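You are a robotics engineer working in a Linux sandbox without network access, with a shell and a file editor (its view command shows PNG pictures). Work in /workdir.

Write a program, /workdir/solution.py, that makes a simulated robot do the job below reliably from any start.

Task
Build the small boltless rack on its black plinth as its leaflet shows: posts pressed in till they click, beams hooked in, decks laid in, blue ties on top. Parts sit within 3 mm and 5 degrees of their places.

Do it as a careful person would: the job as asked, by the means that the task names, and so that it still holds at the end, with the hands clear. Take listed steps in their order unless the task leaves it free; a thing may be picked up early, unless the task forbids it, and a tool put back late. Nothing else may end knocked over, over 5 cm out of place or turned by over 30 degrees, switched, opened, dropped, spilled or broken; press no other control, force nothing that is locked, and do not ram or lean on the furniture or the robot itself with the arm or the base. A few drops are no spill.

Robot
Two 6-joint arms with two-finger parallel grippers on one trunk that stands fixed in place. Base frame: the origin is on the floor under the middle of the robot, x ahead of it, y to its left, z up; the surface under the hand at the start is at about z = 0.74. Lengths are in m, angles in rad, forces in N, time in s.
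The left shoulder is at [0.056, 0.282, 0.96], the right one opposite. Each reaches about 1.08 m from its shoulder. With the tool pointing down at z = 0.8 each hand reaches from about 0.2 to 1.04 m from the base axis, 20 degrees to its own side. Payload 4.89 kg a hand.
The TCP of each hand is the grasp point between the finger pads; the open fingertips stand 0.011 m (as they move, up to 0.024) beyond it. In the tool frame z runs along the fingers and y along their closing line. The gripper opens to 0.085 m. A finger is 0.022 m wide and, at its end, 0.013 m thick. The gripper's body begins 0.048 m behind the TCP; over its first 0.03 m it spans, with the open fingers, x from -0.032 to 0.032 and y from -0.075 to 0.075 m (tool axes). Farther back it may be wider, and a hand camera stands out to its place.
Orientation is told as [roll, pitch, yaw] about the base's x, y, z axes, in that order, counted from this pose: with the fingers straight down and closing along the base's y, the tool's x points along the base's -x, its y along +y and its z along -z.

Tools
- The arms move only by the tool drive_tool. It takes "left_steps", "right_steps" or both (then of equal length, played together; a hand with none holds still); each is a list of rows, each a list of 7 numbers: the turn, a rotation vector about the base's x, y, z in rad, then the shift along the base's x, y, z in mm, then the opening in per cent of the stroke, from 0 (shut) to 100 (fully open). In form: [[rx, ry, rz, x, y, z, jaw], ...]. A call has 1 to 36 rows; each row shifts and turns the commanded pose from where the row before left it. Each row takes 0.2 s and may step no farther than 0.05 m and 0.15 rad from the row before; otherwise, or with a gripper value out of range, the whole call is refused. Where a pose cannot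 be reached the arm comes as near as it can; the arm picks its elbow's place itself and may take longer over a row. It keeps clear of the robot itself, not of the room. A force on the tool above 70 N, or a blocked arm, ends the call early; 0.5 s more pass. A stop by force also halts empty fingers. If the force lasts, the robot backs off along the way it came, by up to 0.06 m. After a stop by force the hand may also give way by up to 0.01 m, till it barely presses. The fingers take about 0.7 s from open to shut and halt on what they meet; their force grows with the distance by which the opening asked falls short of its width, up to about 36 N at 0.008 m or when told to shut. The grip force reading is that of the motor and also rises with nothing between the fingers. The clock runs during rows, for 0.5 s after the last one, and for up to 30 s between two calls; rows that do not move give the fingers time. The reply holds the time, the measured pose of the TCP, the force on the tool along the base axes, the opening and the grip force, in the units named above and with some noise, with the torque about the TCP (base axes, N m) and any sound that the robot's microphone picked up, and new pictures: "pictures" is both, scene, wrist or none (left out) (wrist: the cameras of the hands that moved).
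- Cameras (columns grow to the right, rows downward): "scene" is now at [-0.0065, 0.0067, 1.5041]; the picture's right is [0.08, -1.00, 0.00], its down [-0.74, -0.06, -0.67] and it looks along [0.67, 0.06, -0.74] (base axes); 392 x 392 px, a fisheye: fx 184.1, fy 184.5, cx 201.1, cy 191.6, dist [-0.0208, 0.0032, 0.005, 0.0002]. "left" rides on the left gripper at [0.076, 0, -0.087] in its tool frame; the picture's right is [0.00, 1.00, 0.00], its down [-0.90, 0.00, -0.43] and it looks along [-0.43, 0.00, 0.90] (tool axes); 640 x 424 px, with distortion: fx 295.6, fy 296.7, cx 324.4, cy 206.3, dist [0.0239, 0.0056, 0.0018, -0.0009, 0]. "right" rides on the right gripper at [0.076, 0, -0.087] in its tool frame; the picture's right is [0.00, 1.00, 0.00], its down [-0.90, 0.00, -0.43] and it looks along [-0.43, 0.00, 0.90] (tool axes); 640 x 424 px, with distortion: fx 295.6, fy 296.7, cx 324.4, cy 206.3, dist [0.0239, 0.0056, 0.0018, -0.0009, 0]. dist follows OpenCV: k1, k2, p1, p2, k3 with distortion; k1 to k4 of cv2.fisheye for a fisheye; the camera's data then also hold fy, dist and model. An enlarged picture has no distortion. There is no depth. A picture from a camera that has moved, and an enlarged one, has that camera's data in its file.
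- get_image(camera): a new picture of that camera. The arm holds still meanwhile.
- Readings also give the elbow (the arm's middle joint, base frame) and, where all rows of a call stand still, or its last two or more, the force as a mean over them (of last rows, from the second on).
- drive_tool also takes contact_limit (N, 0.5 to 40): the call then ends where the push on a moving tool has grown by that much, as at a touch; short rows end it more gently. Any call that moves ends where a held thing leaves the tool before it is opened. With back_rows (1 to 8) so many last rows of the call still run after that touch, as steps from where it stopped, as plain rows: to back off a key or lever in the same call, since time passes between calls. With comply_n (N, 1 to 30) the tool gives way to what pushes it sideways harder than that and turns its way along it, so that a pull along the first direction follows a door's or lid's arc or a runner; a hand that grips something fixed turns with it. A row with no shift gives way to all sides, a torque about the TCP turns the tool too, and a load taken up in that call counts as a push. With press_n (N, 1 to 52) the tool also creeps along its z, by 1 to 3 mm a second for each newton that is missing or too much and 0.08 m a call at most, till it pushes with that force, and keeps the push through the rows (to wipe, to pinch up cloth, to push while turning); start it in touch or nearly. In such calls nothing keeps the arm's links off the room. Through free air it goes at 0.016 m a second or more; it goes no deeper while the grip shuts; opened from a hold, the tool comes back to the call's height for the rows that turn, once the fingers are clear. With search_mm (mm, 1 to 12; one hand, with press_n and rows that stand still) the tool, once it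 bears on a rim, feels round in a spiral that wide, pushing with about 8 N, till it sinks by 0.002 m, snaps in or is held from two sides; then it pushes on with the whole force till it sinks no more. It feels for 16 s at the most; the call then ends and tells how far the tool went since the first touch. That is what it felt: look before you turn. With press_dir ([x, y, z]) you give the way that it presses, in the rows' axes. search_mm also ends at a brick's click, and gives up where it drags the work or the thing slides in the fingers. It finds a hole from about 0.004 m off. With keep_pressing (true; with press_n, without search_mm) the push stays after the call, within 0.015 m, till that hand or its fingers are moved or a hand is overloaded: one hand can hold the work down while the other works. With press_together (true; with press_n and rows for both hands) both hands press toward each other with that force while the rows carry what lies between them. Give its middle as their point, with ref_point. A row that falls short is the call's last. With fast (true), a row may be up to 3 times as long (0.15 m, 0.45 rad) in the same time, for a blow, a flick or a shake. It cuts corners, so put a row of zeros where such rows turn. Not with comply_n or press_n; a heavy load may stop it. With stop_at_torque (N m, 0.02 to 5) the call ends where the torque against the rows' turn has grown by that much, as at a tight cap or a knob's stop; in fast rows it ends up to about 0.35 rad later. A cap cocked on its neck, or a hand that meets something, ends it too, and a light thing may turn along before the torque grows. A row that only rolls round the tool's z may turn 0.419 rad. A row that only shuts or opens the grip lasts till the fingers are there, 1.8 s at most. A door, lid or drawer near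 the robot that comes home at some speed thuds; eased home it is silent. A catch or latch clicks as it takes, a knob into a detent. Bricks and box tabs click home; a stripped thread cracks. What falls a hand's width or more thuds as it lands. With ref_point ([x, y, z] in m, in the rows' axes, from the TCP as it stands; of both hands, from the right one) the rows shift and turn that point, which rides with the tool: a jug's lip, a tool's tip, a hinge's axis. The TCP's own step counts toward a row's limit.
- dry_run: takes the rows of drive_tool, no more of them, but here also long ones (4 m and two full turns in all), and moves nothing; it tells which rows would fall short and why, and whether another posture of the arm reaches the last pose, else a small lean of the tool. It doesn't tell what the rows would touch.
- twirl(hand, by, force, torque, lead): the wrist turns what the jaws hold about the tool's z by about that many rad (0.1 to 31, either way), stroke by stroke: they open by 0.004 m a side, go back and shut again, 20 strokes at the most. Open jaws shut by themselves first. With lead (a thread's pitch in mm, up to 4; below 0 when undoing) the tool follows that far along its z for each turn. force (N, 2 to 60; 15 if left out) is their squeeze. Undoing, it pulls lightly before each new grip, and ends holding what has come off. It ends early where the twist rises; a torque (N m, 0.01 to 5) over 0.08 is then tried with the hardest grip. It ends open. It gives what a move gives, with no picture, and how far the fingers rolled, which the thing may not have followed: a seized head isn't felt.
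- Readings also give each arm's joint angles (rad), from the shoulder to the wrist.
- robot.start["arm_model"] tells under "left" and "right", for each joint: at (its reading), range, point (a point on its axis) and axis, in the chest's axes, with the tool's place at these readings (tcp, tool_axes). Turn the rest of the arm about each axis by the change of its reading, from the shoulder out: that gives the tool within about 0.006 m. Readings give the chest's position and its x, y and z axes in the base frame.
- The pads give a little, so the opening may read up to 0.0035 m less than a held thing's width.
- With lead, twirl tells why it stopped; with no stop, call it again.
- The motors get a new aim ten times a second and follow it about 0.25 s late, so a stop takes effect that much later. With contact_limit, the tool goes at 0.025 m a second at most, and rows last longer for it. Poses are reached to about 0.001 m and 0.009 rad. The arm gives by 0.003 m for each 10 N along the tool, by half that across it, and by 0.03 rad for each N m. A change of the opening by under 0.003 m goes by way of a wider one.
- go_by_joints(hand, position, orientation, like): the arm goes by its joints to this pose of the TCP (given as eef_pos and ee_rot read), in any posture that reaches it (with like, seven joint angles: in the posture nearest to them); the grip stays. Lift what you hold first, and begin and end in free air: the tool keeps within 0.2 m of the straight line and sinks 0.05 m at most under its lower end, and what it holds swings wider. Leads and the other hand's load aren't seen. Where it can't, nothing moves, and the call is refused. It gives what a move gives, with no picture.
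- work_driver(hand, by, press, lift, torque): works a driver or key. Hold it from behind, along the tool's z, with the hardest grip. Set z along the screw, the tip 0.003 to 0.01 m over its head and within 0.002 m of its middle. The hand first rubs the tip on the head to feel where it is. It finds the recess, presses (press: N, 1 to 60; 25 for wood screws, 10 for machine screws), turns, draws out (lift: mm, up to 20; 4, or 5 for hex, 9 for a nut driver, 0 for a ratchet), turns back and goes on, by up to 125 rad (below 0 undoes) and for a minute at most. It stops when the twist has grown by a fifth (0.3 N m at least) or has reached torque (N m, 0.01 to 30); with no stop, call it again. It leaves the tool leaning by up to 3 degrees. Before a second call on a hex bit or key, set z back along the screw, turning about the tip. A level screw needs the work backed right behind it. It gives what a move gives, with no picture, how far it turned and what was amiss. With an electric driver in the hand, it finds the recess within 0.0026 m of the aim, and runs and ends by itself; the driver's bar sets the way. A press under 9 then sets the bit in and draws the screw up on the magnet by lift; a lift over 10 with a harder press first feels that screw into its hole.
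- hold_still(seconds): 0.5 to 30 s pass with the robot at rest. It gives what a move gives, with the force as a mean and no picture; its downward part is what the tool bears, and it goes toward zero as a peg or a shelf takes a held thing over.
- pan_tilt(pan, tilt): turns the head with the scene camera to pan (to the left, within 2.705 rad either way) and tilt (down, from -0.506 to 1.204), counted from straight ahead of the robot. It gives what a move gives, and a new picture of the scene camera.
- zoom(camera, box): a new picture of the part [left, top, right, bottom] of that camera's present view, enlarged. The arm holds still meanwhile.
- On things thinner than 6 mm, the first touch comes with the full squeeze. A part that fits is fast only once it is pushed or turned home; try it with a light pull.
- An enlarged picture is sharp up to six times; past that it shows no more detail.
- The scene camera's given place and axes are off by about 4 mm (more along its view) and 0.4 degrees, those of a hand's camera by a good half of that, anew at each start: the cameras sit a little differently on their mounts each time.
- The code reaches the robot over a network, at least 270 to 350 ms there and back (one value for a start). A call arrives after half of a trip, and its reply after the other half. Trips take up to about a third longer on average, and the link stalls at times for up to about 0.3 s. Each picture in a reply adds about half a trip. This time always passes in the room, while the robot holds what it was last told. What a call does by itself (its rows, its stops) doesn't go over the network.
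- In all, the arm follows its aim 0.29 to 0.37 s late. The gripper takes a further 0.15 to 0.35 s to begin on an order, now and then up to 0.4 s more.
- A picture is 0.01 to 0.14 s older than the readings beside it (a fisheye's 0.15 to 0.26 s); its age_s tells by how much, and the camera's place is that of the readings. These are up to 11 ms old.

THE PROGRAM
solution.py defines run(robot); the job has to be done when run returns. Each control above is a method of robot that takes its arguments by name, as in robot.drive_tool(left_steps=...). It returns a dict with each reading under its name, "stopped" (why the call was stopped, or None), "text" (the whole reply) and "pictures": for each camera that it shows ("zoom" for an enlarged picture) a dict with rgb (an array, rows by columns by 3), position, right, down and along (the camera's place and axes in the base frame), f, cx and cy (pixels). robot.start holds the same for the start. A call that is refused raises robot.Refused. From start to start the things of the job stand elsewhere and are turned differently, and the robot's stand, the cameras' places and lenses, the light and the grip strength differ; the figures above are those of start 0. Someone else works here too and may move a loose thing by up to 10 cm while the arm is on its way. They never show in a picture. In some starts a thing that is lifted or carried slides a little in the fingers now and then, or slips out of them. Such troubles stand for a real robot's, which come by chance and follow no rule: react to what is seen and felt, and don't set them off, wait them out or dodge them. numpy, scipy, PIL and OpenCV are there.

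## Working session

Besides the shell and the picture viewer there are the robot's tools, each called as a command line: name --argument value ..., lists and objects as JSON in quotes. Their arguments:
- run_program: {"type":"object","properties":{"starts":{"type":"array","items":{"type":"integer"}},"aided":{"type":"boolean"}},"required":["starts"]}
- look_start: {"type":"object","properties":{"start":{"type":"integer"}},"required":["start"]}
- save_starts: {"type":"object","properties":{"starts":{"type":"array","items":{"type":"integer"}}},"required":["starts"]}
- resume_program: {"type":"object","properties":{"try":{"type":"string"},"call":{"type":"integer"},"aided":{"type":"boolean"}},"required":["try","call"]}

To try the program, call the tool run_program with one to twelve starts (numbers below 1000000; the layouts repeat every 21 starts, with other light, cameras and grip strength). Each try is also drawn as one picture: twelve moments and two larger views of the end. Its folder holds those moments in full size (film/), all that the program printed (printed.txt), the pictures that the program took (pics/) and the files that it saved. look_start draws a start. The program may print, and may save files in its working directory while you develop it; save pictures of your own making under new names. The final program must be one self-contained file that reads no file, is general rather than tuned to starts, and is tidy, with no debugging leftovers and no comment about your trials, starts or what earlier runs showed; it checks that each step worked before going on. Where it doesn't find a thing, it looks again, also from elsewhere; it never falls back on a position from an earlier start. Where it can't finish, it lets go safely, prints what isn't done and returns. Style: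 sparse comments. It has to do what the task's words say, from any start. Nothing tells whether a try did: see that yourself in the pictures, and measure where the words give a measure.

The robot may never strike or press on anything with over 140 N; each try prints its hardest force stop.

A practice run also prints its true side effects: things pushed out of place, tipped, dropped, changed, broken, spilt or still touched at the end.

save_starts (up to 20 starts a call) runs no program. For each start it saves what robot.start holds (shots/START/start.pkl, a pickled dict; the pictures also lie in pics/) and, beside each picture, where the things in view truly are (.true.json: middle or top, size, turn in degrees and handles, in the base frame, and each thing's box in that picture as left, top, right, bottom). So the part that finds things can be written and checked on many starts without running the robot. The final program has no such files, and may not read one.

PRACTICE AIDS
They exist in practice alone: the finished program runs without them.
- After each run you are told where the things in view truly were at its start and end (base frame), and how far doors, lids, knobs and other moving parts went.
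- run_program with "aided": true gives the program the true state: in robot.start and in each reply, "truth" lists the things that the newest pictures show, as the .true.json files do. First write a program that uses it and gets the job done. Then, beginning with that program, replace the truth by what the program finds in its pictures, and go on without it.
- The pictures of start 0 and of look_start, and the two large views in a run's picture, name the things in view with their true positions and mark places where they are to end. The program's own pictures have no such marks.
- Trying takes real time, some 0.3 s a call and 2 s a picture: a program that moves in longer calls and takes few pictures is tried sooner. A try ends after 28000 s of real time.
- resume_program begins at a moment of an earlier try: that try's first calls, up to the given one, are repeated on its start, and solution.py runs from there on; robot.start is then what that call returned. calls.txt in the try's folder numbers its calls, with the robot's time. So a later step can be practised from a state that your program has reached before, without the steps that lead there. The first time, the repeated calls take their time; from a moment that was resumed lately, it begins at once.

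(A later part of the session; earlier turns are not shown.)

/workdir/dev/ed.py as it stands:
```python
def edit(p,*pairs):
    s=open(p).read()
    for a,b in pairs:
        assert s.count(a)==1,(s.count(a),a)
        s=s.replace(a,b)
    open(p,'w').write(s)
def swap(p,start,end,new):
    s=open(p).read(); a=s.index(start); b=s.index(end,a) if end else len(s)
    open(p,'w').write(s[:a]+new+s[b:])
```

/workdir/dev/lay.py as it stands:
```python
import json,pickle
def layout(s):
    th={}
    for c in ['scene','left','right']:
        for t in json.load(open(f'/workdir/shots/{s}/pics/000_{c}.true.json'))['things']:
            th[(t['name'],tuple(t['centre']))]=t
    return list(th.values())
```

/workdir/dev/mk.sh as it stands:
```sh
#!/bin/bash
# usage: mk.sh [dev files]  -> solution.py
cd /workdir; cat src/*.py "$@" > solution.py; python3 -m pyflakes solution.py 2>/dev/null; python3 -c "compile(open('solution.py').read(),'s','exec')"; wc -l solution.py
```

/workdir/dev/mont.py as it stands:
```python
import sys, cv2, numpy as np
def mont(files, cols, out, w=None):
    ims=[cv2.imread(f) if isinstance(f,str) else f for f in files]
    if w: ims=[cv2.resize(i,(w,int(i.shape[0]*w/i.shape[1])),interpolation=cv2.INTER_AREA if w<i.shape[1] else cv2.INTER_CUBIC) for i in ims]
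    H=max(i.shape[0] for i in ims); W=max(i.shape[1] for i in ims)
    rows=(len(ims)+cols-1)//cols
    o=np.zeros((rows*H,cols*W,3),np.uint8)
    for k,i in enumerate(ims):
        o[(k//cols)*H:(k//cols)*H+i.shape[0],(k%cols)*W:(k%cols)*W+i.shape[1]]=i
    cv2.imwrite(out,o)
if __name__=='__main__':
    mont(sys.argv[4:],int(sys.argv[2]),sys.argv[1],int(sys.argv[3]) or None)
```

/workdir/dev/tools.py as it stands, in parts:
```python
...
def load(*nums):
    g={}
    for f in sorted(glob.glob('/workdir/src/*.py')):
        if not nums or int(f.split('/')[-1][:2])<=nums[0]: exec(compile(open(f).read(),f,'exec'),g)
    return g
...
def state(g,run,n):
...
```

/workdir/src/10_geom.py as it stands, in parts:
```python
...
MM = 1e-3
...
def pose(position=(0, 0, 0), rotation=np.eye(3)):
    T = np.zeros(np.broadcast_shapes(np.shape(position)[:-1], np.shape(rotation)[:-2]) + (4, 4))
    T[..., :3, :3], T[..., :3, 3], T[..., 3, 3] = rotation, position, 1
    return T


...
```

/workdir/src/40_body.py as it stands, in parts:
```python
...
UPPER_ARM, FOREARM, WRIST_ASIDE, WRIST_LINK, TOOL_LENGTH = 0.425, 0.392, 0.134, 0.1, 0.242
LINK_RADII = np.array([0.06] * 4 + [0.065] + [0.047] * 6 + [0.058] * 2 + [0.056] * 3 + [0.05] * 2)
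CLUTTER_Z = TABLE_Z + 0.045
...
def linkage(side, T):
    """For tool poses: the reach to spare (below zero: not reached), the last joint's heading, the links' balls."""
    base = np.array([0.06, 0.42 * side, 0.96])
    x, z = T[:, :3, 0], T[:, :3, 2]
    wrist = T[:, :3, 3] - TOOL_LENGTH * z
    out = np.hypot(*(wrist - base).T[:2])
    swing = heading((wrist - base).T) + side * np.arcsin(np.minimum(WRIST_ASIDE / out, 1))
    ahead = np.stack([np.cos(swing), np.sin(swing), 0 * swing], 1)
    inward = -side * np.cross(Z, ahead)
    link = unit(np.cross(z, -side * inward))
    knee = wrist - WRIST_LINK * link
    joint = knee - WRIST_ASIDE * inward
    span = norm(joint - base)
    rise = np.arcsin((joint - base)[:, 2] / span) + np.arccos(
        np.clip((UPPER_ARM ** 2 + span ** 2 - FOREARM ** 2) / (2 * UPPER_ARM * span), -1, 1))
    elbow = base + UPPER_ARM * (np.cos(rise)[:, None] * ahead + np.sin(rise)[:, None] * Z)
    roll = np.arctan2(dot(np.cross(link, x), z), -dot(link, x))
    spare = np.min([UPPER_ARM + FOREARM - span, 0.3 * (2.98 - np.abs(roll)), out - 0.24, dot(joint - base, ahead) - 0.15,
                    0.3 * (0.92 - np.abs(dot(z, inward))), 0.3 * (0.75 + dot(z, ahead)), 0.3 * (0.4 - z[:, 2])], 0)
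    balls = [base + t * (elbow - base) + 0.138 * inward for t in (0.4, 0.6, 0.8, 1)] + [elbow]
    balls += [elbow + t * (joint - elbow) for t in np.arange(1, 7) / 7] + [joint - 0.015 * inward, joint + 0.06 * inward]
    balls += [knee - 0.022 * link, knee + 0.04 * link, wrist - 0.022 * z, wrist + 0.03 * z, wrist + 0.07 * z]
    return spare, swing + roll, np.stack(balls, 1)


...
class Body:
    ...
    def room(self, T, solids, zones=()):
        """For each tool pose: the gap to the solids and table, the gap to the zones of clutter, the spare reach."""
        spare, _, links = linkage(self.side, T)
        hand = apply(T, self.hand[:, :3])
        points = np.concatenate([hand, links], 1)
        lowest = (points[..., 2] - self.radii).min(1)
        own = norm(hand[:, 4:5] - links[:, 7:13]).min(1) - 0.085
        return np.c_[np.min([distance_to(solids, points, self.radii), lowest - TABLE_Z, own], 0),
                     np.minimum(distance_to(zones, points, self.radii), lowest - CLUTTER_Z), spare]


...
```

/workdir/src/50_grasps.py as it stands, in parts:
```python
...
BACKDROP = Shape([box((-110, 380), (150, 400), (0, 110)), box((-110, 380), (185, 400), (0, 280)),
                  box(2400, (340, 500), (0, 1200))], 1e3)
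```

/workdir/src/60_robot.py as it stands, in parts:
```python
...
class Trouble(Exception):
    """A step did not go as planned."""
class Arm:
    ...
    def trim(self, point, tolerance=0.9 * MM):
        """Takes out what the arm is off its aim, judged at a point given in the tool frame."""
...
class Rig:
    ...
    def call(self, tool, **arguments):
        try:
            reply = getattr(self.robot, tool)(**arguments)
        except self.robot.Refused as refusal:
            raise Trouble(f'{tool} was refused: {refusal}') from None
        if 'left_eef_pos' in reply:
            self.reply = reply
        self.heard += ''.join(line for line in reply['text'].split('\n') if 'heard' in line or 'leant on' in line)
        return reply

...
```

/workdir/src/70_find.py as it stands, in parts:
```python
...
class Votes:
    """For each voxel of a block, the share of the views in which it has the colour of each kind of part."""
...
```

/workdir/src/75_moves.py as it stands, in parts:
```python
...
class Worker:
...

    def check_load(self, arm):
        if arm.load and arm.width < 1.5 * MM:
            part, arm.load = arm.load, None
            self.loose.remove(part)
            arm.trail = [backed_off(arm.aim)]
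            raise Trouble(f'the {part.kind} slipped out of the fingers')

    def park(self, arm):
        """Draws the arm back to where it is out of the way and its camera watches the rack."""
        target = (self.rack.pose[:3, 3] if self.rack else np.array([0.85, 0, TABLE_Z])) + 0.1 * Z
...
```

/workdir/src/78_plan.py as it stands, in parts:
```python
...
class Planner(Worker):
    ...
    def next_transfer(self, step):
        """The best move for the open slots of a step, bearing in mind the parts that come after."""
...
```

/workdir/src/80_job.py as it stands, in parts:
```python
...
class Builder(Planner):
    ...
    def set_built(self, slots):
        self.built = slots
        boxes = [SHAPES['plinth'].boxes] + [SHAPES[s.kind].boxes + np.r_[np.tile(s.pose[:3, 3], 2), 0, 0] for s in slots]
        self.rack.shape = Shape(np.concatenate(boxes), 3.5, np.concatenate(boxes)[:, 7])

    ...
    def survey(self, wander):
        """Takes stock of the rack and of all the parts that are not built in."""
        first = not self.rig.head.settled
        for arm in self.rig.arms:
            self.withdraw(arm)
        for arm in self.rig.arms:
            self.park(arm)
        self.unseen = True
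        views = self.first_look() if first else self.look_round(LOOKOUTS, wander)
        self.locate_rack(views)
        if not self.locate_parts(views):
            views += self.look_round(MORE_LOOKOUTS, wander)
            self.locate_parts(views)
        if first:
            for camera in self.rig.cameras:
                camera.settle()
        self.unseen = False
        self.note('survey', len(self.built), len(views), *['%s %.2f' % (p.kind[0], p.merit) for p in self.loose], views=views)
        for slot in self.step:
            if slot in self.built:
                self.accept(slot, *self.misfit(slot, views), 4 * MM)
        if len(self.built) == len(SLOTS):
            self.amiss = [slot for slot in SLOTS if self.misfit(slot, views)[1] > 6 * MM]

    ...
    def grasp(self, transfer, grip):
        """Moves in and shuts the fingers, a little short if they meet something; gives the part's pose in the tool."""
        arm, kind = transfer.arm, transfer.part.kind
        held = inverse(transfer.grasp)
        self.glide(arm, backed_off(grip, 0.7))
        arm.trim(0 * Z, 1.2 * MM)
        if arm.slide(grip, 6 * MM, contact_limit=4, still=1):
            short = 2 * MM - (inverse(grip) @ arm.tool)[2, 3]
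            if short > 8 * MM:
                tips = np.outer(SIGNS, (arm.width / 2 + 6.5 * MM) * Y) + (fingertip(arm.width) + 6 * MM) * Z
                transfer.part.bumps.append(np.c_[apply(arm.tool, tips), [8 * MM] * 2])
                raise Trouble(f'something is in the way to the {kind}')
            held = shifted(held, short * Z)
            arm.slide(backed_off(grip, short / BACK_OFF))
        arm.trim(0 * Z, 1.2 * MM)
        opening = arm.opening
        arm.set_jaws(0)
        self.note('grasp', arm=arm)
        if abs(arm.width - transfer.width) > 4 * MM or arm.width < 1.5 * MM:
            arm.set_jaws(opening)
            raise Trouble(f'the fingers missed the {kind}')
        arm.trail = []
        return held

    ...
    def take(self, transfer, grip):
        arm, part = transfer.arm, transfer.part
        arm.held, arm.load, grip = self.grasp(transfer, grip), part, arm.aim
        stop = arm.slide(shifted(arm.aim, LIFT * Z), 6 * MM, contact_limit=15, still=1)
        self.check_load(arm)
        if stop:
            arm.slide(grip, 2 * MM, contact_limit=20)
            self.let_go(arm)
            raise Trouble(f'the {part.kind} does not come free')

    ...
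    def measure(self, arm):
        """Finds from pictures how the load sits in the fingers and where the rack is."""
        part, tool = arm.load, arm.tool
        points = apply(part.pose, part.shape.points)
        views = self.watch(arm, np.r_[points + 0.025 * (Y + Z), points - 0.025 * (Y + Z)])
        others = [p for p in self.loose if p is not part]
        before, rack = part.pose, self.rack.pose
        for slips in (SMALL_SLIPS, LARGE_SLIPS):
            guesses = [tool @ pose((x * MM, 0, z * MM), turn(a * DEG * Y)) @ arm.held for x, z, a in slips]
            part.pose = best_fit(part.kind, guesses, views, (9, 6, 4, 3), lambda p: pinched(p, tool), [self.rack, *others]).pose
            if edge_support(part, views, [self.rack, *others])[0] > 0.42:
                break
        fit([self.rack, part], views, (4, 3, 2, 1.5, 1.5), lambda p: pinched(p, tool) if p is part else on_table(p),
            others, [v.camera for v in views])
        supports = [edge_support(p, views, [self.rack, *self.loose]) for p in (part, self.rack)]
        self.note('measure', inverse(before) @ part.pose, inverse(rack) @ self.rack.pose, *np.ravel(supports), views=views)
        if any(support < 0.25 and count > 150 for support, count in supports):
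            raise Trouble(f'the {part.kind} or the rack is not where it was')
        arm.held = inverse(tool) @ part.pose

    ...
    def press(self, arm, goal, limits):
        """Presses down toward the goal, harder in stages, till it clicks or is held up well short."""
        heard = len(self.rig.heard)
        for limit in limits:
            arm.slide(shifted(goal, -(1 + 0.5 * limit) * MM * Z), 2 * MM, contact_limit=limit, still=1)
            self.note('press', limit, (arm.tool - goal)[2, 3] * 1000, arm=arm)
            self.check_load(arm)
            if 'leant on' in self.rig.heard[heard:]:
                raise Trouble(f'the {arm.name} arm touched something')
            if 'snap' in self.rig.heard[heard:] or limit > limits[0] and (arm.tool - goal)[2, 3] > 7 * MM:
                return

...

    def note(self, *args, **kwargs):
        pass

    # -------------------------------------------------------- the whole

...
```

View /workdir/runs/028_start48/film/08_684s.png

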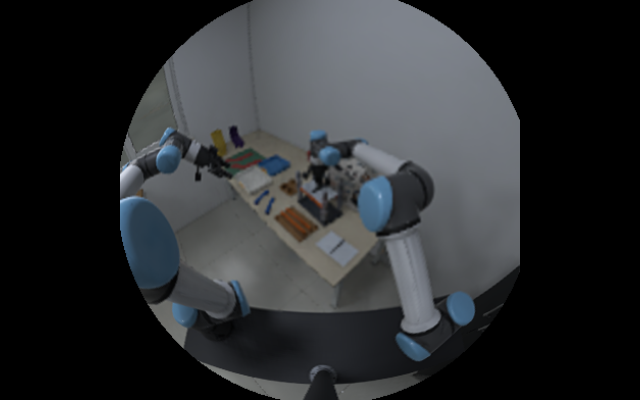

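```bash
cd /workdir/dev; ls; cat q9.py; cat q5.py; ls -d ../runs/02[1358]*; for r in ../runs/02[138]*; do ls $r/v000.pkl; done 2>&1 | wc -l
```

```text
aid.py
arm0.py
ba.py
ba2.py
base.py
c1.py
d1.py
d2.py
d3.py
dr.sh
drill.py
e1.py
e2.py
e3.py
ed.py
f1.py
f2.py
f3.py
f4.py
lay.py
log.py
m.png
m2.png
meas.py
mk.sh
mont.py
ov.py
p1.py
p2.py
p3.py
q1.py
q10.py
q2.py
q3.py
q4.py
q5.py
q6.py
q7.py
q8.py
q9.py
res.py
showlog.py
sv.py
t1.py
t2.py
t3.py
t4.py
t5.py
t6.py
t7.py
tools.py
from tools import *
g=load(); globals().update(g)
def pp(T): return '[%s|%s]' % (' '.join('%.0f' % v for v in T[:3, 3] * 1000), ' '.join('%.0f' % v for v in np.degrees(turn_of(T[:3, :3]))))
for run in sys.argv[1:]:
    n=int(sorted(glob.glob(f'/workdir/runs/{run}/v*.pkl'))[0][-7:-4]); b,V=state(g,run,n); decks=[p for p in b.loose if p.kind=='deck']; out=[]
    for k in (6,9):
        b.set_built(SLOTS[:k]); b.loose=decks
        for p in decks:
            t=b.cheapest(p,b.rates(p,ways_out(p),b.built,b.loose),b.rates(p,ways_in(SLOTS[k],b.rack.pose),b.built,b.loose)); out.append('%.1f'%t.cost)
    print(run,pp(b.rack.pose),*out)
from tools import *
g=load(); globals().update(g)
def pp(T): return '[%s|%s]' % (' '.join('%.0f' % v for v in T[:3, 3] * 1000), ' '.join('%.0f' % v for v in np.degrees(turn_of(T[:3, :3]))))
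for a in sys.argv[1:]:
    run,n=a.split(':'); b,V=state(g,run,int(n)); t0=time.time()
    b.loose=[]; b.rig.cameras=[]
    for arm in b.rig.arms: arm.load=None
    b.locate_parts(V)
    print(a,'%.0fs'%(time.time()-t0),*['%s %.2f'%(p.kind[0],p.merit) for p in b.loose],[pp(p.pose) for p in b.loose if p.pose[2,2]<0.99]); t0=time.time()
    try:
        t=b.next_transfer([s for s in b.step if s not in b.built])
        print('  %.0fs'%(time.time()-t0),t.slot.name if t.slot else 'HANDOVER' if t.taker else 'DETOUR' if t.width else 'DRAG',t.arm.name,'%.1f'%t.cost,pp(t.part.pose),'grasp',pp(t.grasp),'twist',t.way_out and t.way_out.cost/0.3,'to',pp(t.way_in.poses[0]),'tool',pp(t.part.pose@t.grasp@pose(rotation=TOOL_DOWN)))
    except Trouble as e: print('  ',e)
../runs/021_start23
../runs/021_start25
../runs/021_start26
../runs/021_start27
../runs/021_start28
../runs/021_start29
../runs/023_start25
../runs/023_start30
../runs/023_start31
../runs/023_start32
../runs/023_start33
../runs/023_start34
../runs/025_start35
../runs/025_start36
../runs/025_start37
../runs/025_start38
../runs/025_start39
../runs/025_start40
../runs/025_start41
../runs/028_start45
../runs/028_start46
../runs/028_start47
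../runs/028_start48
../runs/028_start50
../runs/028_start54
18
```

```bash
cd /workdir/dev; cat > q11.py <<'E'
from tools import *
g=load(); globals().update(g)
for run in sys.argv[1:]:
    n=int(sorted(glob.glob(f'/workdir/runs/{run}/v*.pkl'))[0][-7:-4]); b,V=state(g,run,n); out=[]; t0=time.time()
    corner=b.rack.pose @ pose((-0.54, -0.42, 2 * MM))
    b.votes=Votes(V, corner, (1.06, 0.78, 0.24), [(BACKDROP, b.rack.pose)])
    for arm in b.rig.arms: arm.load=None
    for _ in range(18):
        if len(b.built)==12: break
        try: t=b.next_transfer([s for s in b.step if s not in b.built])
        except Trouble as e: out.append(str(e)); break
        if t.slot: out.append('%s%.1f'%(t.arm.name[0],t.cost)); b.loose.remove(t.part); b.set_built(b.built+[t.slot])
        elif t.taker:
            out.append('H%.1f'%t.cost); b.loose.remove(t.part); b.set_built(b.built+[[s for s in b.step if s not in b.built][0]])
        else: out.append('D%.1f'%t.cost); t.part.pose=t.way_in.poses[0]
    print(run,'L%d'%(int(run.split('start')[1])%21),n,'%.0fs'%(time.time()-t0),*out,flush=True)
E
A="021_start23 021_start28 021_start29 023_start30 023_start31 023_start32 023_start33 023_start34 025_start35 025_start36"; B="025_start37 025_start38 025_start39 025_start40 025_start41 028_start45 028_start46 028_start47 028_start48 028_start50"
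(timeout 560 python3 -u q11.py $A > /tmp/a0.txt 2>&1 &) ; timeout 560 python3 -u q11.py $B > /tmp/b0.txt 2>&1; sleep 5; cat /tmp/a0.txt /tmp/b0.txt
```

```text
021_start23 L2 0 44s r0.4 l0.6 r0.2 r0.1 r2.9 r0.6 r0.1 r3.7 r0.3 r0.0 r0.5 r0.5
021_start28 L7 0 43s l0.4 r0.1 l0.1 r0.0 r2.4 r0.6 r0.0 r4.9 r0.3 r0.0 r2.2 r0.5
021_start29 L8 0 67s D4.8 r2.6 l0.8 l0.3 r0.0 r2.1 r0.7 r0.0 r1.1 r0.2 r0.0 r2.6 l0.5
023_start30 L9 0 55s l0.7 l0.6 r0.1 r0.0 r3.5 r0.6 r0.0 r2.8 r0.3 r0.0 l0.6 r0.4
023_start31 L10 0 48s l0.1 r6.2 r0.1 r0.1 l4.0 r0.7 r0.0 l1.4 r0.3 r0.1 r0.5 l0.4
023_start32 L11 0 50s l0.7 r0.3 l0.1 r0.0 r4.4 r0.6 r0.0 r4.5 r0.3 r0.3 l0.9 r0.5
023_start33 L12 0 45s l0.4 l0.2 l0.1 l0.1 l0.1 l0.4 l0.1 l0.4 l0.1 l0.1 l0.4 l0.3
023_start34 L13 0 41s r0.7 l1.2 l0.1 r0.1 r1.3 r0.6 r0.0 r1.3 r0.3 r0.0 l0.9 r0.3
025_start35 L14 1 39s l0.7 r0.5 l0.9 r0.1 r1.8 r0.6 r0.0 r0.9 r0.3 r0.0 l7.1 r0.3
025_start36 L15 1 51s r0.4 l0.1 D13.0 l0.2 l0.0 l3.7 l0.6 r0.1 r1.8 r0.3 l0.2 l0.6 r0.5
025_start37 L16 1 44s r0.3 l0.9 l0.3 l0.1 r3.2 r1.0 r0.2 r2.3 r0.3 r0.0 l1.1 r0.6
025_start38 L17 1 30s r0.4 r0.1 l1.2 l0.3 r4.1 r0.7 r0.0 r3.0 r0.3 r0.3 l1.9 r0.5
025_start39 L18 1 36s l0.3 l0.3 r0.1 l1.0 r3.1 r0.6 r0.2 r3.0 r0.3 r0.0 l0.8 r0.5
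025_start40 L19 1 48s r0.3 l0.2 r0.2 l0.1 l4.4 l0.3 l0.1 l3.1 l0.3 r0.5 l0.4 r0.5
025_start41 L20 1 53s l0.4 l0.7 r0.2 l0.3 r2.3 r0.6 r0.0 r1.0 r0.3 r0.0 l0.8 r0.4
028_start45 L3 0 55s r2.4 r0.1 l0.2 l1.5 l0.3 l0.5 l0.1 l0.4 l0.1 r0.1 l0.4 l0.3
028_start46 L4 0 85s r0.3 l0.1 D5.9 r0.1 r0.0 H7.2 r0.6 r0.1 r1.5 r0.2 r0.0 r0.9 r0.5
028_start47 L5 0 45s l0.8 r0.4 l0.1 l0.1 r0.1 l0.4 l0.1 r0.4 l0.1 l0.1 l0.5 l0.4
028_start48 L6 0 47s l6.7 l0.4 l0.2 l0.1 l0.5 l0.4 r0.1 r0.4 l0.1 l0.1 l0.4 l0.3
028_start50 L8 0 65s D3.8 r3.0 l0.8 l0.3 r0.0 r2.1 r0.7 r0.0 r1.1 r0.2 r0.0 r3.0 l0.5
```

```bash
cd /workdir/dev; python3 - <<'E'
from ed import edit
edit('/workdir/src/40_body.py',
 ("LINK_RADII = np.array([0.06] * 4 + [0.065] + [0.047] * 6 + [0.058] * 2 + [0.056] * 3 + [0.05] * 2)",
  "LINK_RADII = np.repeat([0.06, 0.065, 0.055, 0.068, 0.058, 0.05], [4, 1, 6, 3, 3, 2])"),
 ("for t in np.arange(1, 7) / 7] + [joint - 0.015 * inward, joint + 0.06 * inward]",
  "for t in np.arange(1, 7) / 7] + [joint + t * inward for t in (-0.01, 0.025, 0.06)]"),
 ("links[:, 7:13]","links[:, 7:14]"))
E
A="021_start23 021_start28 021_start29 023_start30 023_start31 023_start32 023_start33 023_start34 025_start35 025_start36"; B="025_start37 025_start38 025_start39 025_start40 025_start41 028_start45 028_start46 028_start47 028_start48 028_start50"
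(timeout 570 python3 -u q11.py $A > /tmp/a1.txt 2>&1 &) ; timeout 570 python3 -u q11.py $B > /tmp/b1.txt 2>&1; sleep 5; cat /tmp/a1.txt /tmp/b1.txt
```

```text
021_start23 L2 0 43s r0.4 l0.6 r0.2 r0.1 r2.9 r0.6 r0.1 r3.7 r0.3 r0.0 r0.5 r0.5
021_start28 L7 0 60s l0.4 r0.1 l0.1 r0.0 r2.4 r0.6 r0.0 r4.9 r0.3 r0.0 r2.2 r0.5
021_start29 L8 0 78s D4.8 r2.6 l0.8 l0.3 r0.0 r2.1 r0.7 r0.0 r1.1 r0.2 r0.0 r2.6 l0.5
023_start30 L9 0 55s l0.7 l0.6 r0.1 r0.0 r3.5 r0.6 r0.0 r2.8 r0.3 r0.0 l0.6 r0.4
023_start31 L10 0 56s l0.1 r6.2 r0.1 r0.1 l4.0 r0.7 r0.0 l1.4 r0.3 r0.1 r0.5 l0.4
023_start32 L11 0 49s l0.7 r0.3 l0.1 r0.0 r4.4 r0.6 r0.0 r4.5 r0.3 r0.3 l0.9 r0.5
023_start33 L12 0 50s l0.4 l0.2 l0.1 l0.1 l0.1 l0.4 r0.1 l0.4 l0.1 l0.1 l0.4 l0.3
023_start34 L13 0 55s r0.7 l1.2 l0.1 r0.1 r1.3 r0.6 r0.0 r1.3 r0.3 r0.0 l0.9 r0.3
025_start35 L14 1 52s l0.7 r0.5 l0.9 r0.1 r1.8 r0.6 r0.0 r0.9 r0.3 r0.0 l7.1 r0.3
025_start37 L16 1 48s r0.3 l0.9 l0.3 l0.1 r3.2 r1.0 r0.2 r2.3 r0.3 r0.0 l1.1 r0.6
025_start38 L17 1 44s r0.4 r0.1 l1.2 l0.3 r4.1 r0.7 r0.0 r3.0 r0.3 r0.3 l1.9 r0.5
025_start39 L18 1 45s l0.3 l0.3 r0.1 l1.0 r3.1 r0.6 r0.2 r3.0 r0.3 r0.0 l0.8 r0.5
025_start40 L19 1 55s r0.3 l0.2 r0.2 l0.1 l4.4 l0.3 l0.1 l3.1 l0.3 r0.5 l0.4 r0.5
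025_start41 L20 1 45s l0.4 l0.7 r0.2 l0.3 r2.3 r0.6 r0.0 r1.0 r0.3 r0.0 l0.8 r0.4
028_start45 L3 0 64s r2.4 r0.1 l0.2 l1.5 l0.3 l0.5 l0.1 l0.4 l0.1 r0.1 l0.4 l0.3
028_start46 L4 0 84s r0.3 l0.1 D5.9 r0.1 r0.0 H7.2 r0.6 r0.1 r1.5 r0.2 r0.0 r0.9 r0.5
028_start47 L5 0 56s l0.8 r0.4 l0.1 l0.1 r0.1 l0.4 l0.1 l0.4 l0.1 l0.1 l0.5 l0.4
028_start48 L6 0 68s l6.7 l0.4 l0.2 l0.1 l0.5 l0.4 r0.1 l0.4 l0.1 l0.1 l0.4 l0.3
```

```bash
cd /workdir/dev; python3 - <<'E'
from ed import edit
import re,glob
edit('/workdir/src/75_moves.py',
 ('''    def check_load(self, arm):
        if arm.load''','''    def check(self, arm):
        """Makes sure that the last move neither lost the load nor brought a link against something."""
        if arm.load'''),
 ('''            raise Trouble(f'the {part.kind} slipped out of the fingers')
''','''            raise Trouble(f'the {part.kind} slipped out of the fingers')
        if 'leant on' in self.rig.reply['text']:
            raise Trouble(f'the {arm.name} arm touched something')
'''))
edit('/workdir/src/80_job.py',
 ('''            if 'leant on' in self.rig.heard[heard:]:
                raise Trouble(f'the {arm.name} arm touched something')
''',''),
 ('''        arm.trim(0 * Z, 1.2 * MM)
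        opening = arm.opening
''','''        arm.trim(0 * Z, 1.2 * MM)
        self.check(arm)
        opening = arm.opening
'''))
edit('/workdir/src/60_robot.py',(" if 'heard' in line or 'leant on' in line)"," if 'heard' in line)"))
for f in glob.glob('/workdir/src/*.py')+['/workdir/dev/drill.py']:
    s=open(f).read(); t=s.replace('check_load','check')
    if t!=s: open(f,'w').write(t); print(f)
E
cat > final.py <<'E'
import glob,re,subprocess
s=''.join(open(f).read() for f in sorted(glob.glob('/workdir/src/*.py')))
s=s.replace("    def note(self, *args, **kwargs):\n        pass\n\n","")
s=''.join(l for l in s.splitlines(True) if 'self.note(' not in l and '#DEV' not in l)
open('/workdir/solution.py','w').write(s)
compile(s,'s','exec'); print(len(s.splitlines()),'lines; longest',max(map(len,s.splitlines())))
print(subprocess.run('python3 -m pyflakes /workdir/solution.py',shell=True,capture_output=True,text=True))
E
sed -i 's/        before, rack = part.pose, self.rack.pose/        before, rack = part.pose, self.rack.pose  #DEV/' ../src/80_job.py; python3 final.py; grep -n "note" ../solution.py; cat drill.py; grep -h "heard" ../runs/028_start45/log.txt | cut -c1-200 | head
```

```text
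/workdir/src/75_moves.py
/workdir/src/80_job.py
1966 lines; longest 136
CompletedProcess(args='python3 -m pyflakes /workdir/solution.py', returncode=1, stdout='', stderr='
python3.13: No module named pyflakes\n')
1227:        """A straight, careful move that is noted, so that the hand can go back the same way."""


MOST_MOVES, MOST_SETBACKS = 200, 40
DRILL = dict(p=0.38, rng=None, last=[], limit=3000)
_follow = Arm.follow
_travel = Worker.travel
def travel(self, arm, goal):
    if DRILL['rng'] is None: DRILL['rng'] = np.random.default_rng(int(abs(self.rig.robot.start['left_eef_pos'][0]) * 1e4) + int(self.rig.robot.start['pictures']['scene']['f'] * 100))
    rng = DRILL['rng']
    if arm.load and self.rig.reply['time_s'] < DRILL['limit'] - 1000 and rng.random() < DRILL['p'] * {'post': 0.7, 'deck': 0.8, 'tie': 1.3, 'beam': 1}[arm.load.kind]:
        def follow(poses, **o):
            del arm.follow
            k = int(rng.integers(1, max(2, len(poses) - 1))); m = min(len(poses), k + 4)
            steps = [np.r_[turn_of(B[:3, :3] @ A[:3, :3].T), B[:3, 3] - A[:3, 3]] for A, B in zip([arm.aim, *poses[:m]], poses[:m])]
            rows = [[*map(float, s[:3]), *map(float, s[3:] / MM), 0 if i < k - 1 else float(100 * (arm.width + 0.016) / STROKE)] for i, s in enumerate(steps)]
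            rows += [[0] * 6 + [rows[-1][6]]] * 3
            for i in range(0, len(rows), 36):
                if self.rig.call('drive_tool', **{arm.name + '_steps': rows[i:i + 36]})['stopped']: break
            arm.aim = arm.tool
            say('DROP', arm.load.kind, k, len(poses), pp(poses[k] @ arm.held))
            arm.send([], still=4)
        arm.follow = follow
    try: _travel(self, arm, goal)
    finally: arm.__dict__.pop('follow', None)
Worker.travel = travel
_tinit = Trouble.__init__
def tinit2(self, *a):
    _tinit(self, *a)
    DRILL['last'].append(a[0])
    if len(DRILL['last']) >= 3 and len(set(DRILL['last'][-3:])) == 1 and 'no ' in a[0] or len(DRILL['last']) >= 5 and not any('slipped' in x for x in DRILL['last'][-5:]): raise SystemExit('stuck: ' + a[0])
Trouble.__init__ = tinit2
LIMIT[0] = DRILL['limit']
_survey = Builder.survey
SEEN = []
_call2 = Rig.call
def call2(self, tool, **a):
    r = _call2(self, tool, **a)
    if r.get('pictures'):
        for t in r.get('truth', []):
            k = t['name'].split()[-1]
            if k in SHAPES and k != 'plinth' and not any(k == u[0] and norm(np.array(t['centre']) - u[1]) < 0.004 for u in SEEN): SEEN.append((k, np.array(t['centre']), t))
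    return r
Rig.call = call2
def survey(self, *a):
    SEEN.clear()
    try: _survey(self, *a)
    finally:
        mine = self.loose + [Part(s.kind, self.rack.pose @ s.pose) for s in self.built]
        for k, c, t in SEEN:
            d, p = min([(norm(p.middle - c), p) for p in mine if p.kind == k] or [(9, None)], key=lambda x: x[0])
            tilt = p and np.degrees(np.arccos(min(1, p.pose[2, 2])))
            if d > 0.007 and not any(a.load is p for a in self.rig.arms if a.load) or t['tilt'] > 4:
                say('   %s' % ('MISSED' if d > 0.007 or abs(tilt - t['tilt']) > 12 else 'odd'), '%s[%.0f %.0f %.0f t%.0f y%.0f]' % (k, *c * 1000, t['tilt'], t['yaw']), 'off %.0f' % (d * 1000), p and 't%.0f m%.2f' % (tilt, p.merit))
            if c[2] < 0.5: raise SystemExit('on the floor')
Builder.survey = survey
    call 52 drive_tool stopped in row 13 (right hand): the force on the tool changed by as much as was asked; the commanded pose now lies on the row's line, as far along as the tool got heard: snap
    call 85 drive_tool stopped in row 17 (right hand): the force on the tool changed by as much as was asked; the commanded pose now lies on the row's line, as far along as the tool got heard: snap
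    call 117 drive_tool stopped in row 17 (left hand): the force on the tool changed by as much as was asked; the commanded pose now lies on the row's line, as far along as the tool got heard: snap
    call 144 drive_tool stopped in row 17 (left hand): the force on the tool changed by as much as was asked; the commanded pose now lies on the row's line, as far along as the tool got heard: snap
```

```bash
cd /workdir; dev/mk.sh dev/log.py
```

```text
2027 solution.py
```

run_program --starts '[49,52,53,56,57,58,59,61]'

```text
start 49: the program did not end by itself; ended at 130 s after 40 calls; force stops 0; side effects: none; picture: runs/029_start49/film.png
truly, at the start (base frame, m): rack plinth middle [0.896, -0.121, 0.759], turned -89.0 degrees; rack beam middle [0.654, -0.135, 0.761], turned -90.0 degrees; rack beam middle [0.691, -0.135, 0.761], turned -90.0 degrees; rack deck middle [0.716, -0.386, 0.757], turned 107.0 degrees; rack beam middle [0.895, 0.039, 0.753], turned 2.0 degrees; rack beam middle [0.765, -0.135, 0.761], turned -90.0 degrees; rack deck middle [0.89, -0.39, 0.757], turned -84.0 degrees; end tie middle [0.668, 0.146, 0.75], turned -2.0 degrees; end tie middle [0.71, 0.104, 0.75], turned 2.0 degrees; rack post middle [0.789, 0.148, 0.842], turned -122.0 degrees; rack post middle [0.905, 0.25, 0.842], turned -77.0 degrees; rack post middle [0.76, 0.004, 0.842], turned -66.0 degrees; rack post middle [0.624, -0.021, 0.842], turned 80.0 degrees; white tray middle [0.73, 0.39, 0.76], turned -90.0 degrees
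truly, at the end (base frame, m): rack plinth middle [0.896, -0.121, 0.759], turned -89.0 degrees; rack beam middle [0.654, -0.135, 0.761], turned -90.0 degrees; rack beam middle [0.691, -0.135, 0.761], turned -90.0 degrees; rack deck middle [0.716, -0.386, 0.757], turned 107.0 degrees; rack beam middle [0.895, 0.039, 0.753], turned 2.0 degrees; rack beam middle [0.765, -0.135, 0.761], turned -90.0 degrees; rack deck middle [0.89, -0.39, 0.757], turned -84.0 degrees; end tie middle [0.668, 0.146, 0.75], turned -2.0 degrees; end tie middle [0.71, 0.104, 0.75], turned 2.0 degrees; rack post middle [0.789, 0.148, 0.842], turned -122.0 degrees; rack post middle [0.905, 0.25, 0.842], turned -77.0 degrees; rack post middle [0.76, 0.004, 0.842], turned -66.0 degrees; rack post middle [0.624, -0.021, 0.842], turned 80.0 degrees

start 52: the program ran to its end; ended at 2088 s after 695 calls; force stops 0; side effects: none; picture: runs/029_start52/film.png
truly, at the start (base frame, m): rack plinth middle [0.873, -0.016, 0.759], turned -83.0 degrees; rack beam middle [0.654, -0.035, 0.761], turned -90.0 degrees; rack beam middle [0.691, -0.035, 0.761], turned -90.0 degrees; rack deck middle [0.683, -0.299, 0.757], turned -84.0 degrees; rack beam middle [0.728, -0.035, 0.761], turned -90.0 degrees; rack beam middle [0.765, -0.035, 0.761], turned -90.0 degrees; rack deck middle [0.926, -0.272, 0.757], turned -109.0 degrees; end tie middle [0.654, 0.188, 0.75], turned -3.0 degrees; end tie middle [0.925, 0.359, 0.75], turned -98.0 degrees; rack post middle [0.722, 0.196, 0.842], turned 128.0 degrees; rack post middle [0.894, 0.219, 0.85], turned -104.0 degrees; rack post middle [0.777, 0.163, 0.842], turned -64.0 degrees; rack post middle [0.723, 0.286, 0.842], turned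 42.0 degrees
truly, at the end (base frame, m): rack plinth middle [0.873, -0.016, 0.759], turned -83.0 degrees; rack beam middle [0.925, -0.01, 0.92], turned 97.0 degrees; rack beam middle [0.822, -0.022, 0.92], turned 97.0 degrees; rack deck middle [0.873, -0.015, 0.943], turned -84.0 degrees; rack beam middle [0.821, -0.022, 0.85], turned 97.0 degrees; rack beam middle [0.925, -0.009, 0.85], turned -83.0 degrees; rack deck middle [0.872, -0.016, 0.873], turned -83.0 degrees; end tie middle [0.886, -0.125, 0.96], turned -83.0 degrees; end tie middle [0.861, 0.093, 0.96], turned -83.0 degrees; rack post middle [0.938, -0.119, 0.859], turned 97.0 degrees; rack post middle [0.809, 0.087, 0.859], turned 97.0 degrees; rack post middle [0.834, -0.131, 0.859], turned -83.0 degrees; rack post middle [0.912, 0.099, 0.859], turned 97.0 degrees
Setback: the post slipped out of the fingers
Setback: the left hand met something
Setback: the beam slipped out of the fingers
Setback: the beam slipped out of the fingers
The rack is built.

start 53: the program ran to its end; ended at 1408 s after 531 calls; force stops 0; side effects: none; picture: runs/029_start53/film.png
truly, at the start (base frame, m): rack plinth middle [0.911, -0.089, 0.759], turned -88.0 degrees; rack beam middle [0.653, -0.073, 0.761], turned -85.0 degrees; rack beam middle [0.691, -0.085, 0.761], turned -90.0 degrees; rack deck middle [0.701, -0.353, 0.757], turned -87.0 degrees; rack beam middle [0.728, -0.085, 0.761], turned -90.0 degrees; rack beam middle [0.765, -0.085, 0.761], turned -90.0 degrees; rack deck middle [0.88, -0.37, 0.757], turned 70.0 degrees; end tie middle [0.656, 0.202, 0.75], turned 138.0 degrees; end tie middle [0.761, 0.139, 0.75], turned 11.0 degrees; rack post middle [1.011,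 0.139, 0.842], turned 39.0 degrees; rack post middle [0.795, 0.251, 0.843], turned 124.0 degrees; rack post middle [0.684, 0.064, 0.842], turned -115.0 degrees; rack post middle [0.879, 0.293, 0.842], turned -55.0 degrees; white tray middle [0.73, 0.44, 0.76], turned -90.0 degrees
truly, at the end (base frame, m): rack plinth middle [0.911, -0.089, 0.759], turned -88.0 degrees; rack beam middle [0.963, -0.086, 0.85], turned -88.0 degrees; rack beam middle [0.859, -0.091, 0.85], turned 92.0 degrees; rack deck middle [0.91, -0.087, 0.943], turned -88.0 degrees; rack beam middle [0.962, -0.086, 0.92], turned 92.0 degrees; rack beam middle [0.859, -0.091, 0.92], turned 92.0 degrees; rack deck middle [0.911, -0.089, 0.873], turned 92.0 degrees; end tie middle [0.915, -0.198, 0.96], turned 92.0 degrees; end tie middle [0.906, 0.021, 0.96], turned 93.0 degrees; rack post middle [0.958, 0.024, 0.859], turned 92.0 degrees; rack post middle [0.968, -0.196, 0.859], turned 93.0 degrees; rack post middle [0.864, -0.201, 0.859], turned -87.0 degrees; rack post middle [0.854, 0.019, 0.859], turned -88.0 degrees
Setback: the deck slipped out of the fingers
The rack is built.

start 56: the program ran to its end; ended at 1523 s after 528 calls; force stops 0; side effects: none; picture: runs/029_start56/film.png
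truly, at the start (base frame, m): rack plinth middle [0.897, -0.119, 0.759], turned -100.0 degrees; rack beam middle [0.629, -0.016, 0.753], turned -88.0 degrees; rack beam middle [0.691, -0.135, 0.761], turned -90.0 degrees; rack deck middle [0.692, -0.399, 0.757], turned 86.0 degrees; rack beam middle [0.728, -0.135, 0.761], turned -90.0 degrees; rack beam middle [0.763, -0.108, 0.759], turned -86.0 degrees; rack deck middle [0.84, -0.385, 0.757], turned -97.0 degrees; end tie middle [0.716, 0.176, 0.75], turned -66.0 degrees; end tie middle [0.992, 0.16, 0.75], turned 175.0 degrees; rack post middle [0.904, 0.206, 0.843], turned 87.0 degrees; rack post middle [1.044, 0.134, 0.842], turned 14.0 degrees; rack post middle [0.89, 0.109, 0.85], turned 27.0 degrees; rack post middle [0.67, 0.051, 0.842], turned 3.0 degrees
truly, at the end (base frame, m): rack plinth middle [0.897, -0.119, 0.759], turned -100.0 degrees; rack beam middle [0.949, -0.127, 0.85], turned -100.0 degrees; rack beam middle [0.846, -0.11, 0.85], turned -100.0 degrees; rack deck middle [0.897, -0.119, 0.943], turned 80.0 degrees; rack beam middle [0.949, -0.127, 0.92], turned -100.0 degrees; rack beam middle [0.846, -0.11, 0.92], turned 80.0 degrees; rack deck middle [0.897, -0.119, 0.873], turned -100.0 degrees; end tie middle [0.879, -0.227, 0.96], turned -100.0 degrees; end tie middle [0.916, -0.01, 0.96], turned -100.0 degrees; rack post middle [0.967, -0.019, 0.859], turned 81.0 degrees; rack post middle [0.865, -0.001, 0.859], turned -99.0 degrees; rack post middle [0.93, -0.236, 0.859], turned 81.0 degrees; rack post middle [0.827, -0.218, 0.859], turned 81.0 degrees
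The rack is built.

start 57: the program ran to its end; ended at 1602 s after 541 calls; force stops 0; side effects: none; picture: runs/029_start57/film.png
truly, at the start (base frame, m): rack plinth middle [0.873, 0.014, 0.759], turned -93.0 degrees; rack beam middle [0.625, 0.049, 0.753], turned 90.0 degrees; rack beam middle [0.692, 0.015, 0.761], turned -90.0 degrees; rack deck middle [0.698, -0.228, 0.757], turned -85.0 degrees; rack beam middle [0.729, 0.015, 0.761], turned -90.0 degrees; rack beam middle [0.766, 0.015, 0.761], turned -90.0 degrees; rack deck middle [0.914, -0.241, 0.757], turned -153.0 degrees; end tie middle [0.682, 0.264, 0.75], turned 168.0 degrees; end tie middle [1.05, 0.175, 0.75], turned 144.0 degrees; rack post middle [0.812, 0.194, 0.842], turned 158.0 degrees; rack post middle [0.885, 0.291, 0.85], turned 72.0 degrees; rack post middle [0.736, 0.203, 0.842], turned -81.0 degrees; rack post middle [0.753, 0.296, 0.842], turned -180.0 degrees
truly, at the end (base frame, m): rack plinth middle [0.873, 0.014, 0.759], turned -93.0 degrees; rack beam middle [0.925, 0.011, 0.85], turned 87.0 degrees; rack beam middle [0.925, 0.011, 0.92], turned -93.0 degrees; rack deck middle [0.873, 0.014, 0.943], turned -93.0 degrees; rack beam middle [0.821, 0.017, 0.92], turned -93.0 degrees; rack beam middle [0.821, 0.017, 0.85], turned 87.0 degrees; rack deck middle [0.873, 0.013, 0.873], turned -93.0 degrees; end tie middle [0.867, -0.096, 0.96], turned 87.0 degrees; end tie middle [0.88, 0.124, 0.96], turned 87.0 degrees; rack post middle [0.918, -0.099, 0.859], turned 87.0 degrees; rack post middle [0.931, 0.121, 0.859], turned 88.0 degrees; rack post middle [0.827, 0.127, 0.859], turned -94.0 degrees; rack post middle [0.814, -0.093, 0.859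], turned 86.0 degrees
Setback: the post slipped out of the fingers
The rack is built.

start 58: the program ran to its end; ended at 1569 s after 534 calls; force stops 0; side effects: none; picture: runs/029_start58/film.png
truly, at the start (base frame, m): rack plinth middle [0.89, -0.085, 0.759], turned -90.0 degrees; rack beam middle [0.654, -0.085, 0.761], turned -90.0 degrees; rack beam middle [0.691, -0.085, 0.761], turned -90.0 degrees; rack deck middle [0.707, -0.343, 0.757], turned -77.0 degrees; rack beam middle [0.731, -0.033, 0.759], turned -92.0 degrees; rack beam middle [0.765, -0.085, 0.761], turned -90.0 degrees; rack deck middle [0.909, -0.318, 0.757], turned -179.0 degrees; end tie middle [0.657, 0.11, 0.75], turned -149.0 degrees; end tie middle [0.739, 0.177, 0.75], turned -13.0 degrees; rack post middle [0.986, 0.088, 0.842], turned 82.0 degrees; rack post middle [0.807, 0.219, 0.842], turned 127.0 degrees; rack post middle [0.704, 0.112, 0.778], turned 119.0 degrees; rack post middle [0.896, 0.287, 0.842], turned 141.0 degrees
truly, at the end (base frame, m): rack plinth middle [0.89, -0.085, 0.759], turned -90.0 degrees; rack beam middle [0.941, -0.086, 0.85], turned -90.0 degrees; rack beam middle [0.942, -0.086, 0.92], turned 90.0 degrees; rack deck middle [0.89, -0.085, 0.943], turned -90.0 degrees; rack beam middle [0.837, -0.085, 0.92], turned -90.0 degrees; rack beam middle [0.838, -0.085, 0.85], turned -90.0 degrees; rack deck middle [0.889, -0.085, 0.873], turned 90.0 degrees; end tie middle [0.89, -0.195, 0.96], turned -90.0 degrees; end tie middle [0.89, 0.024, 0.96], turned -90.0 degrees; rack post middle [0.942, 0.025, 0.859], turned 89.0 degrees; rack post middle [0.942, -0.195, 0.859], turned 91.0 degrees; rack post middle [0.838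, -0.195, 0.859], turned -90.0 degrees; rack post middle [0.838, 0.025, 0.859], turned 90.0 degrees
The rack is built.

start 59: the program ran to its end; ended at 1284 s after 510 calls; force stops 0; side effects: none; picture: runs/029_start59/film.png
truly, at the start (base frame, m): rack plinth middle [0.936, -0.156, 0.759], turned -98.0 degrees; rack beam middle [0.704, -0.135, 0.761], turned -90.0 degrees; rack beam middle [0.741, -0.135, 0.761], turned -90.0 degrees; rack deck middle [0.746, -0.389, 0.757], turned -106.0 degrees; rack beam middle [0.778, -0.135, 0.761], turned -90.0 degrees; rack beam middle [0.815, -0.135, 0.761], turned -90.0 degrees; rack deck middle [0.926, -0.417, 0.757], turned -103.0 degrees; end tie middle [0.723, 0.096, 0.75], turned -170.0 degrees; end tie middle [1.014, 0.233, 0.75], turned -81.0 degrees; rack post middle [0.806, 0.162, 0.842], turned 144.0 degrees; rack post middle [0.903, 0.219, 0.842], turned -88.0 degrees; rack post middle [1.04, 0.056, 0.842], turned -98.0 degrees; rack post middle [0.799, 0.046, 0.842], turned 90.0 degrees
truly, at the end (base frame, m): rack plinth middle [0.936, -0.156, 0.759], turned -98.0 degrees; rack beam middle [0.885, -0.149, 0.92], turned -98.0 degrees; rack beam middle [0.988, -0.163, 0.92], turned 82.0 degrees; rack deck middle [0.936, -0.156, 0.873], turned -98.0 degrees; rack beam middle [0.885, -0.149, 0.85], turned 82.0 degrees; rack beam middle [0.988, -0.163, 0.85], turned 82.0 degrees; rack deck middle [0.937, -0.157, 0.943], turned -98.0 degrees; end tie middle [0.921, -0.265, 0.96], turned -98.0 degrees; end tie middle [0.952, -0.047, 0.96], turned -98.0 degrees; rack post middle [0.973, -0.272, 0.859], turned 82.0 degrees; rack post middle [0.9, -0.04, 0.859], turned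 -98.0 degrees; rack post middle [1.003, -0.054, 0.859], turned -98.0 degrees; rack post middle [0.87, -0.258, 0.859], turned 82.0 degrees
The rack is built.

start 61: the program crashed; ended at 2402 s after 597 calls; force stops 0; side effects: none; picture: runs/029_start61/film.png
truly, at the start (base frame, m): rack plinth middle [0.89, 0.015, 0.759], turned -90.0 degrees; rack beam middle [0.615, 0.03, 0.753], turned -97.0 degrees; rack beam middle [0.664, 0.028, 0.761], turned 88.0 degrees; rack deck middle [0.723, -0.236, 0.757], turned -91.0 degrees; rack beam middle [0.729, 0.015, 0.761], turned -90.0 degrees; rack beam middle [0.773, 0.026, 0.758], turned 78.0 degrees; rack deck middle [0.914, -0.271, 0.757], turned 16.0 degrees; end tie middle [0.653, 0.289, 0.75], turned -151.0 degrees; end tie middle [0.732, 0.225, 0.75], turned 0.0 degrees; rack post middle [0.749, 0.335, 0.842], turned -31.0 degrees; rack post middle [0.776, 0.171, 0.842], turned -86.0 degrees; rack post middle [0.843, 0.183, 0.842], turned -31.0 degrees; rack post middle [0.791, 0.259, 0.842], turned 132.0 degrees; white tray middle [0.73, 0.54, 0.76], turned -90.0 degrees
truly, at the end (base frame, m): rack plinth middle [0.89, 0.015, 0.759], turned -90.0 degrees; rack beam middle [0.942, 0.014, 0.92], turned 90.0 degrees; rack beam middle [0.664, 0.028, 0.761], turned 88.0 degrees; rack deck middle [0.89, 0.015, 0.873], turned -90.0 degrees; rack beam middle [0.942, 0.015, 0.85], turned 90.0 degrees; rack beam middle [0.838, 0.014, 0.85], turned -90.0 degrees; rack deck middle [0.914, -0.271, 0.757], turned 16.0 degrees; end tie middle [0.653, 0.289, 0.75], turned -151.0 degrees; end tie middle [0.732, 0.225, 0.75], turned 0.0 degrees; rack post middle [0.942, 0.125, 0.859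], turned -89.0 degrees; rack post middle [0.838, -0.095, 0.859], turned -89.0 degrees; rack post middle [0.838, 0.125, 0.859], turned -89.0 degrees; rack post middle [0.942, -0.095, 0.859], turned 90.0 degrees; counter rack leaflet middle [1.144, -0.133, 0.873], turned -91.0 degrees; lip balm box middle [1.215, 0.165, 0.779], turned -92.0 degrees; lip balm box middle [1.219, 0.235, 0.779], turned -85.0 degrees
Setback: the beam slipped out of the fingers
too long
```

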